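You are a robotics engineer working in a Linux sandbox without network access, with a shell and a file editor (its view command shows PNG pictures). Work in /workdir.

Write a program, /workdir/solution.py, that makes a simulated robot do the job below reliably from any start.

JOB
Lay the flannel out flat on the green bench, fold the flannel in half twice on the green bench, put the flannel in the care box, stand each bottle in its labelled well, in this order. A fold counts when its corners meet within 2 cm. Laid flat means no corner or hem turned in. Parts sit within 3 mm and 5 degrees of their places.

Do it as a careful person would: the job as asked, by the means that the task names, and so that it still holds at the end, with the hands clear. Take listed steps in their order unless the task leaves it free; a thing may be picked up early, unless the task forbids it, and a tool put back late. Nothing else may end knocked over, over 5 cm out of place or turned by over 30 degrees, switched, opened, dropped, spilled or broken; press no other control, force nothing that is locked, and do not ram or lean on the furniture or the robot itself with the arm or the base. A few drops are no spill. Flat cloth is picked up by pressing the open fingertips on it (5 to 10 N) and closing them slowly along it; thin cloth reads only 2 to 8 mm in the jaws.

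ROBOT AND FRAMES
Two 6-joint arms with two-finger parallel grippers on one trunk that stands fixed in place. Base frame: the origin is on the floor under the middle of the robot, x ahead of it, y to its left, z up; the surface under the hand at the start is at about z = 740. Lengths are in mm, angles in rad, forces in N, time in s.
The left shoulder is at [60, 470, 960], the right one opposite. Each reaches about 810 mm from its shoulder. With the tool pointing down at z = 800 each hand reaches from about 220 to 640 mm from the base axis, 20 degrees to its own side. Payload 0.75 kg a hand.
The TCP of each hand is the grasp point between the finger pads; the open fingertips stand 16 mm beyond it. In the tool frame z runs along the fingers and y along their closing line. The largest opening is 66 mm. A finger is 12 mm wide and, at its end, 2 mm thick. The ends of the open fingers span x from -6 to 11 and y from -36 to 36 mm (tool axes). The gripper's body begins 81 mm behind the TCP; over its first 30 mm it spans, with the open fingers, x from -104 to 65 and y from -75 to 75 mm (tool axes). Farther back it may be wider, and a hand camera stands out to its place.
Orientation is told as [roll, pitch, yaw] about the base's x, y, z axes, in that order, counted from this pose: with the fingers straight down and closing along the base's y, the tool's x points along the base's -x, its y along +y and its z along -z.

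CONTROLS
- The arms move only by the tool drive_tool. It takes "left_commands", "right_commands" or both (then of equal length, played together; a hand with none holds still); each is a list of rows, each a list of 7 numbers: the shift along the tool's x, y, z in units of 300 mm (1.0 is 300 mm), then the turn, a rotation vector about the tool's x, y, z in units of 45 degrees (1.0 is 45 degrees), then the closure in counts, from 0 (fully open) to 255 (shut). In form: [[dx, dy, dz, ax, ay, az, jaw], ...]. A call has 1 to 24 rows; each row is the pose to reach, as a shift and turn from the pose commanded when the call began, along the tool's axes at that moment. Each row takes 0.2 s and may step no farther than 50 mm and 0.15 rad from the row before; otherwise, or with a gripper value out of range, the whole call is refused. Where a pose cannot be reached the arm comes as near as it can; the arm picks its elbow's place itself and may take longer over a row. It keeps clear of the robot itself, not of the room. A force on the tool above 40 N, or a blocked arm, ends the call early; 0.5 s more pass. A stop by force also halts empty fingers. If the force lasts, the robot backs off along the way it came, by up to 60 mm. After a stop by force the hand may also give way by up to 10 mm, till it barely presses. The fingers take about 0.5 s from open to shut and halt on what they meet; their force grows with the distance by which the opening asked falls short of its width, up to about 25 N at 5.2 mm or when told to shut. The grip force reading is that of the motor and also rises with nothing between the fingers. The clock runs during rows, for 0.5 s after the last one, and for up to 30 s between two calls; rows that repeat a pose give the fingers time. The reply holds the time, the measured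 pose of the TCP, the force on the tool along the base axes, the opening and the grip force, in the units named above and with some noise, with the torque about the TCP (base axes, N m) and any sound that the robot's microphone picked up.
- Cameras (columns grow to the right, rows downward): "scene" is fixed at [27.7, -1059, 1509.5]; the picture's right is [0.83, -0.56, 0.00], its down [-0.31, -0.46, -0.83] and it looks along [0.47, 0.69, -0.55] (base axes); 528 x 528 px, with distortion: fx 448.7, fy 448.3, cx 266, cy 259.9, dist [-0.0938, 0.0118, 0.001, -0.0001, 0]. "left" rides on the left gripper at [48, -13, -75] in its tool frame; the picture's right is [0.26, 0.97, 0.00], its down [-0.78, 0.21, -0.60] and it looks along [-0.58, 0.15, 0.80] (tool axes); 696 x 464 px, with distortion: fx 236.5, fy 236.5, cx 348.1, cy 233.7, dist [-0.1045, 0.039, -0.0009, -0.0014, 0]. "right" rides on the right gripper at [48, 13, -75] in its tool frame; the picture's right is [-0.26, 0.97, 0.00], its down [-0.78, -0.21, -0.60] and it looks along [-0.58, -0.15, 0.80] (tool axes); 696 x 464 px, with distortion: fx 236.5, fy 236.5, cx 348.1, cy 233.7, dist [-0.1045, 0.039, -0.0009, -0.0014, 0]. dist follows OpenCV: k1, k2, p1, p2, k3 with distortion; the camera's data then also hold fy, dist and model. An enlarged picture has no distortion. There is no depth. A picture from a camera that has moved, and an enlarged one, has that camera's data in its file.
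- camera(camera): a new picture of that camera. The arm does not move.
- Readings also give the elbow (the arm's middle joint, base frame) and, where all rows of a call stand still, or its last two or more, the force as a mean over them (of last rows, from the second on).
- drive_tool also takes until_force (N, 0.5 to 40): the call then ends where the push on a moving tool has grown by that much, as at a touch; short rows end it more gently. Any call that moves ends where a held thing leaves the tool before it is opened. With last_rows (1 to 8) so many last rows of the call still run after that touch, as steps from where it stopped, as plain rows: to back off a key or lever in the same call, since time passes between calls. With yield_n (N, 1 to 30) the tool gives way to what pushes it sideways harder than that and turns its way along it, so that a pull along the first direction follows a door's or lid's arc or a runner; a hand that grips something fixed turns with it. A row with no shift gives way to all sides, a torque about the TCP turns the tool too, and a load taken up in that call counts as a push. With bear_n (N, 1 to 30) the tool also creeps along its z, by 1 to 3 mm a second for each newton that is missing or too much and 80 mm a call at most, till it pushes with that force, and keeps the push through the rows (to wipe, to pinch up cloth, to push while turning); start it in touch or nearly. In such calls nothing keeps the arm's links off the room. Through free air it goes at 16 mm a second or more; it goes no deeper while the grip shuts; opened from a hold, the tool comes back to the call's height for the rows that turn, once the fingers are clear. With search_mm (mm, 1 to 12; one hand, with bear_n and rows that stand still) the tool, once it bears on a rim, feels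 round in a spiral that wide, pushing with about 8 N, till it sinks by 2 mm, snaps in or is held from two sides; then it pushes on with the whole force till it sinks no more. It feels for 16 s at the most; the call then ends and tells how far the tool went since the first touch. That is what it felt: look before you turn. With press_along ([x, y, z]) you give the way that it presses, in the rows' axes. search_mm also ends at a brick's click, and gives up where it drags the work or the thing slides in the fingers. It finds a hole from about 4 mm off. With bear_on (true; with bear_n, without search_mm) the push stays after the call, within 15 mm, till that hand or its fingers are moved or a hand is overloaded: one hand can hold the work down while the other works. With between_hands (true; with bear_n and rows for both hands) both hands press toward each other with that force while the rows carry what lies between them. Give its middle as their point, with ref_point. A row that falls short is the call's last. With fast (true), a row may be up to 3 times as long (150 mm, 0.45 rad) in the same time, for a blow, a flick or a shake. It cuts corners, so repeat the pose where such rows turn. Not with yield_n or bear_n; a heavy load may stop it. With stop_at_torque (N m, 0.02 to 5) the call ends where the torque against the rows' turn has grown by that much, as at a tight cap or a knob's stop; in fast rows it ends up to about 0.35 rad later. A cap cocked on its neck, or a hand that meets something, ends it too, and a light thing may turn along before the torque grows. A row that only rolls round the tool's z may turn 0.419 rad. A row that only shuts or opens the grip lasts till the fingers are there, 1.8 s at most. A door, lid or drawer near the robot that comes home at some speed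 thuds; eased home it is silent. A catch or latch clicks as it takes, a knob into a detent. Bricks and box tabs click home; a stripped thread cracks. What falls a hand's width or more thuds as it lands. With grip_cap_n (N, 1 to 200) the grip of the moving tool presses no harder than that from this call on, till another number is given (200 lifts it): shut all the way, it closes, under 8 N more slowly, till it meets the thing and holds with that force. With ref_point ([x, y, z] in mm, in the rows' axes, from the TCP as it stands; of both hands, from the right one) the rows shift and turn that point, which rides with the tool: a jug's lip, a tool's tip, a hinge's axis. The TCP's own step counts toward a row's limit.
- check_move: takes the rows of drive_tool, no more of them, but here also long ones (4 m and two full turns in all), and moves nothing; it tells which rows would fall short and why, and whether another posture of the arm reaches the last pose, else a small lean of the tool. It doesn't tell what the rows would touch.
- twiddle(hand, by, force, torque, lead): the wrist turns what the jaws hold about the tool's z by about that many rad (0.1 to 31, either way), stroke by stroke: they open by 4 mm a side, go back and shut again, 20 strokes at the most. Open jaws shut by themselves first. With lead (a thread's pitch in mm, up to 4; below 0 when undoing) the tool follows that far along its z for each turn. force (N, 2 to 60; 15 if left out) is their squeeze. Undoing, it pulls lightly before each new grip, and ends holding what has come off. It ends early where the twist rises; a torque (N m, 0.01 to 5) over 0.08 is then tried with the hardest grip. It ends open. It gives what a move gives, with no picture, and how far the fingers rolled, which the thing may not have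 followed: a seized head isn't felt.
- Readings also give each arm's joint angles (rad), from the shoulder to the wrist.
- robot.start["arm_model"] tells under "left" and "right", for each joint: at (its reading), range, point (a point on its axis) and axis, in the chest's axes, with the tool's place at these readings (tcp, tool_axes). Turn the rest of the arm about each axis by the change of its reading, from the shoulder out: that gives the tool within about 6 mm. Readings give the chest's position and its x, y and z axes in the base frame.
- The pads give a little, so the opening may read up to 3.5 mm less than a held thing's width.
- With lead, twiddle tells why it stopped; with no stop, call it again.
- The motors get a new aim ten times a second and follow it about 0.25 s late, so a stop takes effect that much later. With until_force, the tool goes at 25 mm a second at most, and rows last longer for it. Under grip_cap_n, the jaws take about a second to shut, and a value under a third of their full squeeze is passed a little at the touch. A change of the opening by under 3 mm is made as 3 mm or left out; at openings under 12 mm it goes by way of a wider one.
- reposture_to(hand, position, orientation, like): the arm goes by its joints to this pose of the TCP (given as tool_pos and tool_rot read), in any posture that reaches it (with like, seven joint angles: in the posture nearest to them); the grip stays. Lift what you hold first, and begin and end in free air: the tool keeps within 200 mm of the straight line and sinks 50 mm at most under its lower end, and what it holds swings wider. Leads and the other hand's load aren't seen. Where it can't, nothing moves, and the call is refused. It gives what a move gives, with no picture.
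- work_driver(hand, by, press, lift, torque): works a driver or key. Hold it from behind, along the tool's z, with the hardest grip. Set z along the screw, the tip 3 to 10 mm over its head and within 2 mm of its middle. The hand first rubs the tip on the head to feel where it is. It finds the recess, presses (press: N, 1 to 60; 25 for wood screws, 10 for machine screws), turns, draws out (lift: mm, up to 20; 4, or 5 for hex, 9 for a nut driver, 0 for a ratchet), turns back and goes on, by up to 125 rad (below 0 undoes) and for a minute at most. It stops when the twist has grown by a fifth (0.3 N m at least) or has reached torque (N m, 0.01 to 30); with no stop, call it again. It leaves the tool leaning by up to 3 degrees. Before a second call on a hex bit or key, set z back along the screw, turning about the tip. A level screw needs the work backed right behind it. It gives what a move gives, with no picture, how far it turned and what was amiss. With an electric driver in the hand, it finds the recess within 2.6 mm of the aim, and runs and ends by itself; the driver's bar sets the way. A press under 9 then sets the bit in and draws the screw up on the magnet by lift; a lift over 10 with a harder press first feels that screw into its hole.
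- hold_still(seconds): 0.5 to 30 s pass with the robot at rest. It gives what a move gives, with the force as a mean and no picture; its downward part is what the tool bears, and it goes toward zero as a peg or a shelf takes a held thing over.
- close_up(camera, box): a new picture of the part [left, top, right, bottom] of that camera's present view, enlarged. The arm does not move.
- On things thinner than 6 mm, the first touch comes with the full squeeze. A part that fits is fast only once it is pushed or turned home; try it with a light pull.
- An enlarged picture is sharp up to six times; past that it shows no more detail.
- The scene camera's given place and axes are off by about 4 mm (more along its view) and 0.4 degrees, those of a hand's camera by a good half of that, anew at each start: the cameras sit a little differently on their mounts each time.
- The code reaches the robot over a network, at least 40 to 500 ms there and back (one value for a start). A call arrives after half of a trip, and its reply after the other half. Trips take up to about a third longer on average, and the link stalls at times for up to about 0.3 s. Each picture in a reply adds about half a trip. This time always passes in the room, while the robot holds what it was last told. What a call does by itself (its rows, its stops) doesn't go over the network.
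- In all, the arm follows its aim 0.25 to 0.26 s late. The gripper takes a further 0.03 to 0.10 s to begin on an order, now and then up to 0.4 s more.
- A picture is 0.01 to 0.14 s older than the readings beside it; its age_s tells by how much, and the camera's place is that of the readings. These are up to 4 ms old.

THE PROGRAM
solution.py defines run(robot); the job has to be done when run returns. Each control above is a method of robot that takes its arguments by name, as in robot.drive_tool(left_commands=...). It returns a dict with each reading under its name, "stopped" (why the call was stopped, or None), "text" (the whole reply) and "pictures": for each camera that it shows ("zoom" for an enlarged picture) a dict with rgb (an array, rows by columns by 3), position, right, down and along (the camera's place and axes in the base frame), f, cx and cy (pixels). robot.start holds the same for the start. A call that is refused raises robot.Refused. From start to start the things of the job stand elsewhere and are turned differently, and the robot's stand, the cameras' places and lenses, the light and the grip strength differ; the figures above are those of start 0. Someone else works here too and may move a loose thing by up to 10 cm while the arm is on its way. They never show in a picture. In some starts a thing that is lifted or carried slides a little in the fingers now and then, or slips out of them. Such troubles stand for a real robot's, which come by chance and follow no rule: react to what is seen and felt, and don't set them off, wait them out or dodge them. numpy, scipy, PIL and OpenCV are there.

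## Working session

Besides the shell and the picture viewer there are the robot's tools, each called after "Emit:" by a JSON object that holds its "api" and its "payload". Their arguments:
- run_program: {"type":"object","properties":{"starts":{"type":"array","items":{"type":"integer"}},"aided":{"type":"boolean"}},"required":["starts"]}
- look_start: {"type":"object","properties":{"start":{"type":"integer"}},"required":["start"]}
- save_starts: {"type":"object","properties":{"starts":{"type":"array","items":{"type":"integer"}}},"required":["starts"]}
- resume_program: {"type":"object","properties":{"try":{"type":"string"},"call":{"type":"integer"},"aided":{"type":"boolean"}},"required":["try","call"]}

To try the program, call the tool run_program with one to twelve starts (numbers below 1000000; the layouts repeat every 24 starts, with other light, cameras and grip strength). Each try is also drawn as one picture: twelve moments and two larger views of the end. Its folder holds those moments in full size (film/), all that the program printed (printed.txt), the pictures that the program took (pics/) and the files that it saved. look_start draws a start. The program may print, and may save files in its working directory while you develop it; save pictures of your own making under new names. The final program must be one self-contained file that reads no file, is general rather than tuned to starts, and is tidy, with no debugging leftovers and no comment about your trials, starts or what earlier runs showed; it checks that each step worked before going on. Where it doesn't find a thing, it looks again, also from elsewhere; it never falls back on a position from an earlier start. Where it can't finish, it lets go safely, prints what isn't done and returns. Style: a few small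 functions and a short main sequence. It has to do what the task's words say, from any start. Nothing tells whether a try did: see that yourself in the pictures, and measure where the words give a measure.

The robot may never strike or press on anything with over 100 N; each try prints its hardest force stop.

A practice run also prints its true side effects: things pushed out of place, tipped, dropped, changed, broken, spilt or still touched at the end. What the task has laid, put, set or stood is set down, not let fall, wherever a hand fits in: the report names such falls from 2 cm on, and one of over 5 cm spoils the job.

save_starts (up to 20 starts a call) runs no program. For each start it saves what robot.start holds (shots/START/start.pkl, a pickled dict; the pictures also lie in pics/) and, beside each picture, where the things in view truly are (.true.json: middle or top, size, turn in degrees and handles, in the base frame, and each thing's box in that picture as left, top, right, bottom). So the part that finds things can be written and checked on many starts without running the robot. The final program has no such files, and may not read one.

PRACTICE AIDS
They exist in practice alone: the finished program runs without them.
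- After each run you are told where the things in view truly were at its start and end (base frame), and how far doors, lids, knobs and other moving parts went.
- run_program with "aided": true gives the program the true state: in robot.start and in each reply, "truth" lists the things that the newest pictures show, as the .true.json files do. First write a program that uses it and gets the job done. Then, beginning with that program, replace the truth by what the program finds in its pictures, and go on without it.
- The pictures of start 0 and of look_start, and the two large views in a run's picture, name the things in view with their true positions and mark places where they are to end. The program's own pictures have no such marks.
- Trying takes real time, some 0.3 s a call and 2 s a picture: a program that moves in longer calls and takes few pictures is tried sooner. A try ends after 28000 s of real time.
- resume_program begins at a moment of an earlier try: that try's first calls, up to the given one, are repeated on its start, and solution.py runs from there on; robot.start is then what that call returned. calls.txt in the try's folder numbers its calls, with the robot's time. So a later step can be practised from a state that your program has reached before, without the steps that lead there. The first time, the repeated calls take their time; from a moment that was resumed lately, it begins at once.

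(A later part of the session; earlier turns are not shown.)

View /workdir/dev/m0.png

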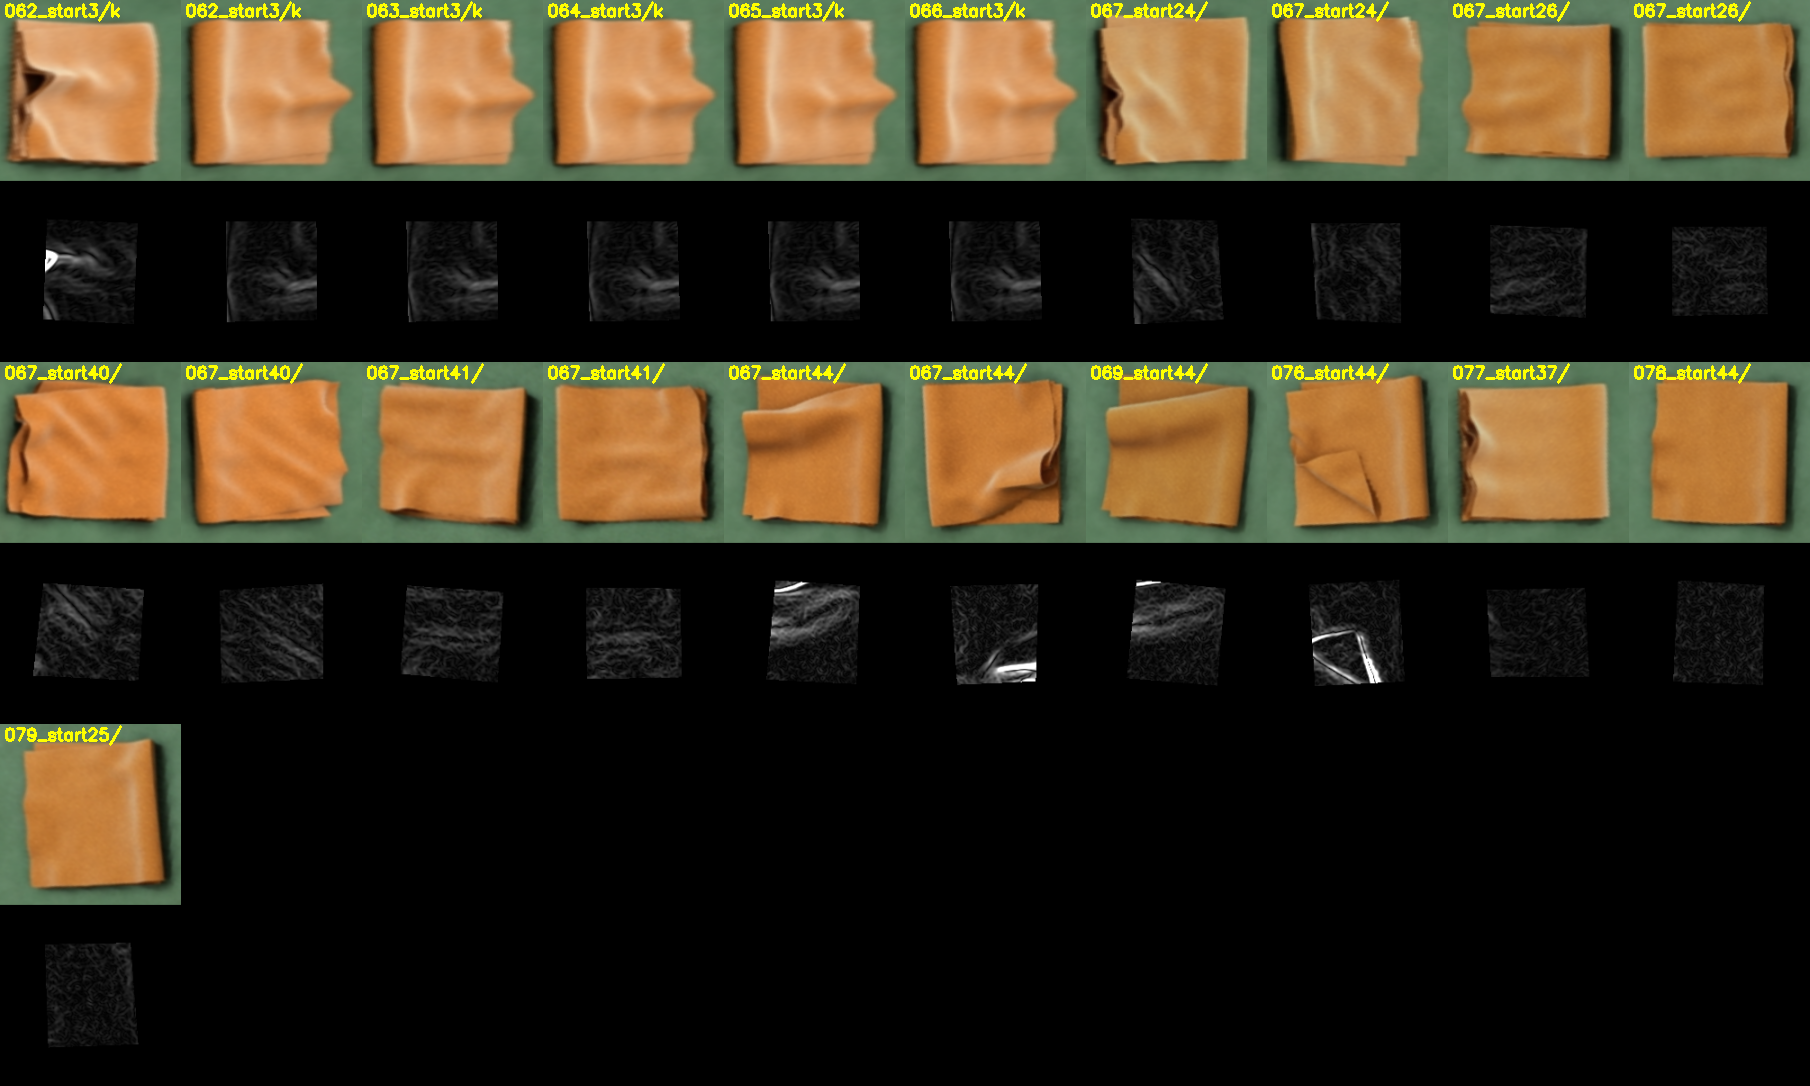

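```bash
cd /workdir; wc -l src/*.py; cat b.sh x.sh r.sh s.sh l.sh; cat src/core.py
```

```text
  245 src/bottles.py
  426 src/cloth.py
  521 src/core.py
  123 src/dbg.py
  167 src/fold.py
 1482 total
#!/bin/bash
cd /workdir; cat src/core.py $(for f in "${@:1:$#-1}"; do echo src/$f.py; done) src/dbg.py dev/${@: -1}.py > solution.py; python3 -m py_compile solution.py
#!/bin/bash
# ./x.sh gN first-batch-number
cd /workdir; (cat dev/gl.py dev/$1.py; python3 dev/cal.py ${2:-067}) > dev/x.py; ./b.sh $(cat dev/parts) x
#!/bin/bash
# show newest run's log and make its montage
cd /workdir; d=$(ls -d runs/* | tail -1); date +%T; echo $d; grep -v -E 'CAL=|fit ' $d/log.txt | cut -c1-${3:-230}; python3 dev/mv.py "$d/v*.jpg" ${1:-4} ${2:-0.7}
#!/bin/bash
# one line per start of a batch
cd /workdir; date +%T
for d in $(ls -dv runs/$1_*); do echo "${d#*start}: $(grep -E 'survey area|\] (lay|mend|trail|FLAT|TROUBLE|REPOST|put_down)' $d/log.txt | sed -E 's/.*open 0?([0-9.]+) .*/\1/; s/.*lay flip/F/; s/.*\] lay/L/; s/.*mend.*/m/; s/.*trail.*/t/; s/.*FLAT/FLAT/; s/.*TROUBLE.*/!/; s/.*REPOST.*/R/; s/.*put_down.*/p/' | tr '\n' ' ')"; done
#!/bin/bash
# logs of a batch: ./l.sh 044 'pattern' width
cd /workdir; date +%T; for d in $(ls -dv runs/$1_*); do echo "== $d"; grep -E "${2:-.}" $d/log.txt | grep -v CAL= | cut -c1-${3:-220}; done
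"""Lay the flannel flat, fold it twice, put it in the care box and stand the bottles in their wells."""
import copy
import math

import cv2
import numpy as np
from scipy.optimize import least_squares
from scipy.spatial.transform import Rotation

# The robot (mm, rad).
HANDS = ("left", "right")
SIDE = {"left": 1, "right": -1}
OTHER = {"left": "right", "right": "left"}
SHOULDER = {hand: np.array([60.0, 470.0 * SIDE[hand], 960.0]) for hand in HANDS}
UPPER_ARM, FOREARM, HAND_LENGTH, TIP, OPEN = 305.9, 300.0, 199.7, 16.0, 66.0
WRIST_REACH, LOWEST_RISE, LEAST_BEND = 566.0, 0.38, 0.15
HAND_BALLS = np.array([[0, 0, -22, 22], [0, 0, -65, 40], [0, 48, -120, 36], [0, -48, -120, 36], [48, 0, -100, 22],
                       [-50, 0, -135, 36], [-100, 0, -125, 38], [0, 0, -165, 42]], float)
FINGER_BALLS = np.array([[0, 38, -12, 12], [0, -38, -12, 12], [0, 45, -50, 18], [0, -45, -50, 18]], float)
FINGERS_DOWN = np.diag([-1.0, 1.0, -1.0])
AHEAD, LEFT, UP = np.eye(3)
STILL = np.zeros(3)

# The things (mm); places on the box count from the middle of its compartment.
TOP = 740.0
BENCH_HALF = np.array([297.0, 547.0])
BENCH_COLOUR = np.array([85.0, 115.0, 85.0])
GLARE = 245  # a red this bright is overexposed
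BOX_CORNERS = np.array([[108.0, 109, 0], [-108, 109, 0], [-108, -161, 0], [108, -161, 0]])
BOX_HEIGHT, STRIP, WELLS = 32.0, 26.0, -130.5  # the heights of its walls and of the strip with the wells, and the strip's y
BOTTLES = {"oil": (14.0, 90.0, 1.05), "polish": (18.0, 102.0, 1.8)}  # radius, height, red over green
CLOTH = 300.0
NEAR = 290.0  # the nearest x at which the hands have room to work
ROUNDS = 10


class Trouble(Exception):
    """A step has not worked."""


# ---------------------------------------------------------------- geometry

def vec(*parts):
    return np.array(parts, float)


def norm(v):
    return np.linalg.norm(v, axis=-1)


def unit(v):
    return v / np.maximum(norm(v), 1e-9)[..., None]


def level(v):
    return unit(v * [1, 1, 0])


def at_height(point, height):
    return vec(point[0], point[1], TOP + height)


def turn(rotvec):
    return Rotation.from_rotvec(rotvec).as_matrix()


def turn_between(old, new):
    return Rotation.from_matrix(new @ old.T).as_rotvec()


def bearing(v):
    return math.atan2(v[1], v[0])


def toward(angle):
    return vec(math.cos(angle), math.sin(angle), 0)


def facing(yaw, tilt=0.0):
    """Tool axes with the fingers leaning by tilt toward yaw; they close along a level line."""
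    return turn(UP * yaw) @ turn(vec(0, -tilt, 0)) @ FINGERS_DOWN


def tilt_of(axes):
    return math.acos(min(-axes[2, 2], 1))


def arm_slopes(to_wrist):
    """The angles at which the upper arm and the forearm rise."""
    span, slope = min(norm(to_wrist), UPPER_ARM + FOREARM - 1), math.atan2(to_wrist[2], norm(to_wrist[:2]))
    return (slope + math.acos((UPPER_ARM ** 2 + span ** 2 - FOREARM ** 2) / (2 * UPPER_ARM * span)),
            slope - math.acos((FOREARM ** 2 + span ** 2 - UPPER_ARM ** 2) / (2 * FOREARM * span)))


def overreach(hand, tip, axes):
    """By about how many mm the arm is too short for this pose, if the wrist is to stay bent downward."""
    to_wrist = tip - (HAND_LENGTH + TIP) * axes[:, 2] - SHOULDER[hand]
    upper, fore = arm_slopes(to_wrist)
    bend = fore - math.atan2(axes[2, 2], axes[:, 2] @ level(to_wrist))
    return max(norm(to_wrist) - WRIST_REACH, 250 * (LOWEST_RISE - upper), 150 * (LEAST_BEND - bend), 0)


def reaches(hand, tip, axes):
    return overreach(hand, tip, axes) == 0


def reaching(hand, tip, spin=0.0, tilt=0.0):
    """A pose with the fingertips at tip, leaning no more than the arm's length asks for."""
    yaw = bearing(tip - SHOULDER[hand]) + spin
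    return tip, min((facing(yaw, t) for t in np.arange(tilt, 1.5, 0.02)), key=lambda axes: overreach(hand, tip, axes))


def leaned(hand, tip, axes):
    """The pose, with its fingers swung away from the shoulder as far as the arm's length asks for."""
    about = np.cross(level(tip - SHOULDER[hand]), UP)
    options = turn(np.outer(np.arange(0, 1.4, 0.02), about)) @ axes
    return tip, min(options, key=lambda option: overreach(hand, tip, option))


def joint_lines(hand, tcp, axes):
    """Direction of, and a point on, each joint's axis with the tool at this pose."""
    shoulder, wrist = SHOULDER[hand], tcp - HAND_LENGTH * axes[:, 2]
    ahead = toward(bearing(wrist - shoulder))
    across = np.cross(UP, ahead)
    slope = arm_slopes(wrist - shoulder)[0]
    elbow = shoulder + UPPER_ARM * (ahead * math.cos(slope) + UP * math.sin(slope))
    forearm = unit(wrist - elbow)
    bend = unit(np.cross(forearm, axes[:, 2]))
    bend *= 1 if bend @ across >= 0 else -1
    return (np.array([UP, across, across, forearm, bend, axes[:, 2]]),
            np.array([shoulder, shoulder, elbow, wrist, wrist, wrist]))


def balls(hand, tip, axes):
    """Middles and radii of balls that cover the hand and the forearm."""
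    elbow, wrist = joint_lines(hand, tip - TIP * axes[:, 2], axes)[1][2:4]
    return (np.vstack([tip + HAND_BALLS[:, :3] @ axes.T, np.linspace(wrist, elbow, 5)]),
            np.r_[HAND_BALLS[:, 3], [42] * 5])


def room_between(one, other):
    return (norm(one[0][:, None] - other[0]) - one[1][:, None] - other[1]).min()


def true_pose(lines, tcp, axes, error):
    """Where the tool is, given its read pose and the offsets of the joints (0-5) and stand (6-11)."""
    directions, points = lines
    turns = turn(np.vstack([error[9:12], directions * error[:6, None]]))
    for rotation, point in zip(turns[::-1], [*points[::-1], points[0]]):
        tcp, axes = point + rotation @ (tcp - point), rotation @ axes
    return tcp + error[6:9], axes


# ---------------------------------------------------------------- pictures

class View:
    """A picture, with its colours scaled to the bench's green, and its camera."""

    def __init__(self, picture, gain):
        self.position = vec(*picture["position"])
        self.axes = np.array([picture["right"], picture["down"], picture["along"]], float)
        self.focal = vec(picture["f"], picture.get("fy", picture["f"]))
        self.centre = vec(picture["cx"], picture["cy"])
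        self.dist = vec(*picture.get("dist", [0] * 5))
        rgb = cv2.GaussianBlur(picture["rgb"].astype(np.float32), (0, 0), 0.7)
        green = (rgb[..., 1] > 1.08 * np.maximum(rgb[..., 0], rgb[..., 2])) & (rgb[..., 1] > 35)
        self.gain = BENCH_COLOUR / np.median(rgb[green], 0) if green.mean() > 0.03 else gain
        self.rgb = rgb * self.gain.astype(np.float32)
        self.rgb[..., 0] = np.where(rgb[..., 0] > GLARE, self.rgb.max(-1), self.rgb[..., 0])

    def moved(self, rotation, position):
        view = copy.copy(self)
        view.axes, view.position = self.axes @ rotation.T, position
        return view

    def project(self, points):
        local = (points - self.position) @ self.axes.T
        depth = np.maximum(local[..., 2], 1e-3)
        x, y = local[..., 0] / depth, local[..., 1] / depth
        k1, k2, p1, p2, k3 = self.dist
        r2 = np.minimum(x * x + y * y, 6)
        radial = 1 + r2 * (k1 + r2 * (k2 + r2 * k3))
        bent = np.stack([x * radial + 2 * p1 * x * y + p2 * (r2 + 2 * x * x),
                         y * radial + 2 * p2 * x * y + p1 * (r2 + 2 * y * y)], -1)
        return np.clip(self.centre + self.focal * bent, -1e4, 1e4)

    def rays(self, pixels):
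        bent = ((pixels - self.centre) / self.focal).reshape(-1, 1, 2)
        flat = cv2.undistortPointsIter(bent, np.eye(3), self.dist, None, None, (3, 30, 1e-7))
        return unit(np.c_[flat[:, 0], np.ones(len(flat))] @ self.axes)

    def colours(self, pixels):
        """Colours at a 2-D array of pixels; black outside the picture."""
        return cv2.remap(self.rgb, pixels.astype(np.float32), None, cv2.INTER_LINEAR)

    def from_above(self, points):
        return self.colours(self.project(points))


def is_green(rgb):
    return (rgb[..., 1] > 1.15 * np.maximum(rgb[..., 0], rgb[..., 2])) & (rgb[..., 1] > 22)


def is_blue(rgb):
    return (rgb[..., 2] > 1.12 * rgb[..., 0]) & (rgb[..., 2] > 0.95 * rgb[..., 1]) & (rgb[..., 2] > 12)


def is_warm(rgb):
    return (rgb[..., 0] > 0.92 * rgb[..., 1]) & (rgb[..., 0] > 1.15 * rgb[..., 2]) & (rgb[..., 1] > 30)


def is_orange(rgb, gain):
    glaring = (rgb[..., 0] > GLARE * gain[0]) & (rgb[..., 1] > 1.3 * rgb[..., 2])
    return glaring | (rgb[..., 0] > 1.25 * rgb[..., 1]) & (rgb[..., 0] > 1.6 * rgb[..., 2]) & (rgb[..., 0] > 30)


def grid(middle, half, step, height=0.0):
    """Points of a level plane, as rows along x and columns along y."""
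    xs, ys = (np.arange(-h, h + step / 2, step) for h in np.broadcast_to(half, 2))
    return np.stack(np.meshgrid(middle[0] + xs, middle[1] + ys, [TOP + height], indexing="ij"), -1)[:, :, 0]


# ---------------------------------------------------------------- the robot

class Rig:
    """The robot and what is known of its errors. A pose is the fingertips' place and the tool's axes."""

    def __init__(self, robot):
        self.robot, self.reading = robot, robot.start
        self.gap = {hand: OPEN if robot.start[hand + "_finger_gap"] > 12 else 0.0 for hand in HANDS}
        self.error = {"left": np.zeros(18), "right": np.zeros(18), "scene": np.zeros(6)}
        self.gain = {camera: np.ones(3) for camera in self.error}
        self.scene = self.picture("scene")
        self.bench = self.box = None
        self.held = self.gripped = None  # a held bottle's foot in the tool's axes, and those axes while it stood upright

    def read(self, hand):
        axes = Rotation.from_euler("xyz", self.reading[hand + "_tool_rot"]).as_matrix() @ FINGERS_DOWN
        return vec(*self.reading[hand + "_tool_pos"]), axes

    def corrected(self, hand, tcp, axes):
        tcp, axes = true_pose(joint_lines(hand, tcp, axes), tcp, axes, self.error[hand])
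        return tcp + TIP * axes[:, 2], axes

    def pose(self, hand):
        return self.corrected(hand, *self.read(hand))

    def tip(self, hand):
        return self.pose(hand)[0]

    def as_read(self, hand, tip, axes):
        """The reading at which the fingertips truly have this pose."""
        tcp, read_axes = tip - TIP * axes[:, 2], axes
        for _ in range(3):
            got_tip, got_axes = self.corrected(hand, tcp, read_axes)
            tcp, read_axes = tcp + tip - got_tip, axes @ got_axes.T @ read_axes
        return tcp, read_axes

    def drive(self, shifts, may_stop=False, **options):
        """One call. shifts: for each hand, rows of (shift, turn, gap) in the base's axes."""
        commands = {}
        for hand, rows in shifts.items():
            axes = self.read(hand)[1]
            commands[hand + "_commands"] = [
                np.r_[shift @ axes / 300, rotvec @ axes / (math.pi / 4), 255 * (1 - gap / OPEN)].tolist()
                for shift, rotvec, gap in rows]
            self.gap[hand] = rows[-1][2]
        try:
            self.reading = self.robot.drive_tool(**commands, **options)
        except self.robot.Refused as refusal:
            raise Trouble(f"a move was refused: {refusal}") from None
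        if self.reading["stopped"] and not may_stop:
            raise Trouble(self.reading["stopped"])
        return self.reading["stopped"]

    def move(self, paths, step=42.0, ease=1, **options):
        """Takes each hand through its list of poses, the hands keeping in step.

        Speed changes are spread over ease rows; five rows keep a hanging cloth from swinging."""
        poses = {hand: [self.read(hand)] for hand in paths}
        for k in range(max(map(len, paths.values()))):
            legs = {}
            for hand, path in paths.items():
                (tcp, axes), goal = poses[hand][-1], self.as_read(hand, *path[min(k, len(path) - 1)])
                legs[hand] = tcp, axes, goal[0] - tcp, turn_between(axes, goal[1])
            count = max(math.ceil(max(norm(leg[2]) / step, norm(leg[3]) / 0.12, 1)) for leg in legs.values())
            for hand, (tcp, axes, shift, rotvec) in legs.items():
                poses[hand] += [(tcp + shift * f, turn(rotvec * f) @ axes) for f in np.arange(1, count + 1) / count]
        total = len(poses[hand]) - 1
        size = math.ceil(total / math.ceil(total / (25 - ease)))
        for first in range(0, total, size):
            shifts = {}
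            for hand, path in poses.items():
                tcp, axes = path[first]
                rows = np.array([np.r_[p - tcp, turn_between(axes, a)] for p, a in path[first:first + size + 1]])
                rows = np.pad(rows, ((ease - 1, ease - 1), (0, 0)), "edge")
                rows = [rows[k:k + ease].mean(0) for k in range(1, len(rows) - ease + 1)]
                shifts[hand] = [(row[:3], row[3:], self.gap[hand]) for row in rows]
            if self.drive(shifts, **options):
                return True
        return False

    def play(self, stations, **options):
        """One call with a row for each of these stations, which give the hands' poses."""
        shifts = {}
        for hand in stations[0]:
            tcp, axes = self.read(hand)
            goals = [self.as_read(hand, *station[hand]) for station in stations]
            shifts[hand] = [(goal[0] - tcp, turn_between(axes, goal[1]), self.gap[hand]) for goal in goals]
        self.drive(shifts, **options)

    def settle(self, goals, within=1.5, angle=0.012):
        """Brings the hands to these poses, making up for the sag and friction of the joints, unless one stands on something."""
        for _ in range(5):
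            off = {hand: [goal] for hand, goal in goals.items()
                   if norm(goal[0] - self.tip(hand)) > within or norm(turn_between(self.pose(hand)[1], goal[1])) > angle}
            if not off or any(self.reading[hand + "_ft_force"][2] > 13 for hand in off):
                break
            self.move(off)

    def unwind(self, hand):
        """Turns a wrist that has flipped over back to its usual posture; the hand must be empty and in free air."""
        joints = self.reading[hand + "_joint angles"]
        if abs(joints[4]) > 1.9 or joints[5] < 0 or abs(joints[6]) > 2.9:
            way = toward(-SIDE[hand] * np.clip(joints[0], -0.8, 0.8))
            tcp, axes = self.as_read(hand, *reaching(hand, SHOULDER[hand] + 350 * way + 80 * UP))
            try:
                self.reading = self.robot.reposture_to(
                    hand=hand, position=tcp.tolist(), like=[*joints[:4], 0.0, 1.5, 0.0],
                    orientation=Rotation.from_matrix(axes @ FINGERS_DOWN).as_euler("xyz").tolist())
            except self.robot.Refused as refusal:
                raise Trouble(f"the {hand} wrist cannot be turned back: {refusal}") from None

    def grip(self, hands, gap):
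        self.drive({hand: [(STILL, STILL, gap)] * 2 for hand in hands})

    def opening(self, hand):
        return self.reading[hand + "_finger_gap"]

    def bear(self, shifts, force, **options):
        """Plays these rows with the hands pressing down."""
        down = unit(sum(-UP @ self.read(hand)[1] for hand in shifts))
        return self.drive(shifts, may_stop=True, bear_n=force, press_along=down.tolist(), **options)

    def picture(self, camera, box=None):
        if box is None:
            picture = self.robot.camera(camera=camera)["pictures"][camera]
        else:
            picture = self.robot.close_up(camera=camera, box=[int(b) for b in box])["pictures"]["zoom"]
        view = View(picture, self.gain[camera])
        view.camera, self.gain[camera] = camera, view.gain
        if camera in HANDS:
            view.tool = self.read(camera)
            view.lines = joint_lines(camera, *view.tool)
        return view

    def look(self, camera, box=None):
        return placed(self.picture(camera, box), self.error[camera])

    def enlarged(self, point, radius):
        """The scene camera's picture of a ball, without corrections."""
        half = np.clip(radius * self.scene.focal[0] / norm(point - self.scene.position), 44, 260)
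        middle = np.clip(self.scene.project(point), half, np.array(self.scene.rgb.shape[1::-1]) - 1 - half)
        return self.picture("scene", [*(middle - half), *(middle + half)])

    def look_at(self, point, radius):
        return placed(self.enlarged(point, radius), self.error["scene"])


def placed(view, error):
    """The view with its camera where it truly is; a hand's error ends with that of its camera's mount."""
    if view.camera == "scene":
        return view.moved(turn(error[:3]), view.position + error[3:6])
    tcp, axes = view.tool
    true_tcp, true_axes = true_pose(view.lines, tcp, axes, error)
    return view.moved(true_axes @ turn(error[15:18]) @ axes.T,
                      true_tcp + true_axes @ ((view.position - tcp) @ axes + error[12:15]))


# ---------------------------------------------------------------- the bench, the box and the calibration

def on_box(box, points):
    """Base-frame places of points given on the box, whose place is (x, y, yaw)."""
    return at_height(box, 0) + points @ turn(UP * box[2]).T


def borders(bench, box, eye):
    """Points along the borders of the green as seen from eye, the way to the green, and which are the box's."""
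    points, normals, of_box = [], [], []
    signs = np.array([[1, 1], [1, -1], [-1, -1], [-1, 1]])
    for corners, boxed in ((np.c_[bench + signs * BENCH_HALF, [TOP] * 4], False), (on_box(box, BOX_CORNERS), True)):
        for a, b in zip(corners, np.roll(corners, -1, 0)):
            normal = unit(np.cross(b - a, UP))
            line = a + np.outer(np.linspace(0.05, 0.95, 16 if boxed else 36), b - a)
            points.append(line + UP * BOX_HEIGHT * (boxed and (eye - a) @ normal < 0))
            normals += [normal] * len(line)
            of_box += [boxed] * len(line)
    return np.vstack(points), np.array(normals), np.array(of_box)


def find_borders(view, points, normals, of_box, window):
    """Looks across each expected border for the step into green: its pixel, its normal, whether it shows."""
    pixels = view.project(points)
    along = unit(view.project(points + np.cross(normals, UP)) - pixels)
    across = np.c_[along[:, 1], -along[:, 0]]
    across *= np.sign(((view.project(points + normals) - pixels) * across).sum(1))[:, None]
    steps = np.arange(-window - 3, window + 3.1, 0.5)
    rgb = view.colours(pixels[:, None] + across[:, None] * steps[:, None])
    greenness = np.maximum(rgb[..., 1] - np.maximum(rgb[..., 0], rgb[..., 2]), -12)
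    slope = greenness[:, 7:-5] - greenness[:, 5:-7]
    other = np.where(of_box[:, None], is_blue(rgb), is_warm(rgb))
    likely = is_green(rgb)[:, 11:-1] & (other[:, 1:-11] | other[:, 3:-9])
    slope_at = slope * cv2.dilate(likely.astype(np.uint8), np.ones((1, 7)))
    best = np.clip(slope_at.argmax(1), 1, slope.shape[1] - 2)
    before, peak, after = (slope[np.arange(len(best)), best + k] for k in (-1, 0, 1))
    fraction = np.clip(0.5 * (before - after) / (before - 2 * peak + after - 1e-6), -1, 1)
    shows = (slope_at.max(1) > 4) & (best == slope_at.argmax(1)) & ((points - view.position) @ view.axes[2] > 30)
    shows &= (pixels > 8).all(1) & (pixels < np.array(view.rgb.shape[1::-1]) - 8).all(1)
    return pixels + across * (steps[best + 6] + 0.5 * fraction)[:, None], across, shows


def fit_borders(views, model, guess, spread, windows):
    """Finds the values at which model(view, values) = (placed view, border points...) fits the pictures."""
    values = guess
    for window in windows:
        seen = []
        for view in views:
            camera, outline = model(view, values)
            seen.append(find_borders(camera, *outline, window))

        def misfit(trial):
            parts = []
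            for view, (pixels, across, shows) in zip(views, seen):
                camera, outline = model(view, trial)
                parts.append(((camera.project(outline[0][shows]) - pixels[shows]) * across[shows]).sum(1))
            return np.concatenate([*parts, (trial - guess) / spread * max(window / 4, 2)])

        fit = least_squares(misfit, values, x_scale=spread, loss="soft_l1", f_scale=window / 6, max_nfev=6)
        values = fit.x
    rest = np.abs(fit.fun[:-len(guess)])
    return values, np.median(rest) if len(rest) > 25 else np.inf


def best_place(points, score, size):
    """The middle of the rectangle of this size (in cells) that holds the greatest score."""
    total = cv2.boxFilter(score.astype(np.float32), -1, (size[1], size[0]), borderType=cv2.BORDER_CONSTANT)
    return points[np.unravel_index(total.argmax(), total.shape)], total.max()


def rough_box(view, bench):
    points = grid(bench, BENCH_HALF, 4, BOX_HEIGHT / 2)
    rgb = view.from_above(points)
    place, share = best_place(points, 1.0 * (is_blue(rgb) & (rgb[..., 2] > 1.25 * rgb[..., 0])) - is_green(rgb), (54, 54))
    if share < 0.15:
        raise Trouble("the care box is not to be seen")
    return vec(place[0], place[1], 0)


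def find_bench(rig):
    """Finds the bench and the box, and with them where the scene camera truly is."""
    view = rig.picture("scene")
    points = grid(vec(550, 0), (500, 1000), 4)
    rgb = view.from_above(points)
    place, share = best_place(points, 1.0 * is_green(rgb) - (is_warm(rgb) & (rgb[..., 1] > 70)), (148, 273))
    if share < 0.25:
        raise Trouble("the green bench is not to be seen")
    views = [rig.enlarged(place + vec(0, y, 0), 400) for y in (-290, 290)]

    def model(view, values):
        return placed(view, values), borders(values[6:8], values[8:], view.position)

    guess = np.r_[np.zeros(6), place[:2], rough_box(view, place)]
    spread = vec(*[0.007] * 3, *[4] * 3, *[30] * 4, 0.1)
    values, rest = fit_borders(views, model, guess, spread, (20, 12, 6, 4, 3))
    if rest > 0.8:
        raise Trouble("the borders of the bench do not fit the picture")
    rig.error["scene"], rig.bench, rig.box = values[:6], values[6:8], values[8:]


def parked(rig, hand):
    """A drawn-back pose in which the arm hides least of the bench from the scene camera."""
    eye = rig.scene.position
    sights = unit(grid(vec(480, -70), (220, 450), 55).reshape(-1, 3) - eye)
    poses = [(SHOULDER[hand] + 250 * toward(-SIDE[hand] * yaw) + vec(0, 0, 60), facing(-SIDE[hand] * yaw, 0.2))
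             for yaw in (0.0, 0.5, -0.5, 1.0, -1.0, -1.4)]

    def hidden(pose):
        wrist = joint_lines(hand, *pose)[1][3]
        parts = np.linspace(wrist, pose[0], 4) - eye
        return (norm(np.cross(sights[:, None], parts)).min(1) < 110).sum()

    return min(poses, key=hidden)


def park(rig, hands=HANDS):
    """Lifts the hands clear of the things on the bench and draws them back."""
    paths = {}
    for hand in hands:
        tip, axes = rig.pose(hand)
        paths[hand] = [(tip + max(TOP + 150 - tip[2], 0) * unit(UP - 0.5 * axes[:, 2]), axes), parked(rig, hand)]
    rig.move(paths)


def calibrate(rig, hand):
    """Shows the hand's camera the bench from several postures and works out the arm's errors."""
    views = []
    for yaw, reach, height, tilt, spin in ((0.1, 300, 330, 0.1, 0.0), (0.2, 400, 240, 0.0, 1.4),
                                           (0.55, 420, 170, 0.1, 0.9), (0.8, 620, 210, 0.65, 0.0),
                                           (0.8, 430, 190, 0.1, -0.7), (0.5, 380, 280, 0.0, -1.4),
                                           (0.3, 560, 200, 0.5, -0.3), (0.7, 270, 340, 0.7, 0.0)):
        tip = at_height(SHOULDER[hand] + reach * toward(-SIDE[hand] * yaw), height)
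        rig.move({hand: [reaching(hand, tip, -SIDE[hand] * spin, tilt)]})
        rig.grip([hand], OPEN)
        views.append(rig.picture(hand))
    park(rig, [hand])
    outlines = {id(view): borders(rig.bench, rig.box, view.position) for view in views}
    spread = np.repeat([0.04, 0.05, 6, 0.005, 2.5, 0.005], 3)
    rig.error[hand], rest = fit_borders(views, lambda view, values: (placed(view, values), outlines[id(view)]),
                                        np.zeros(18), spread, (30, 18, 10, 6, 4, 3))
    if rest > 0.8:
        raise Trouble(f"the {hand} hand's pictures do not fit the bench")
```

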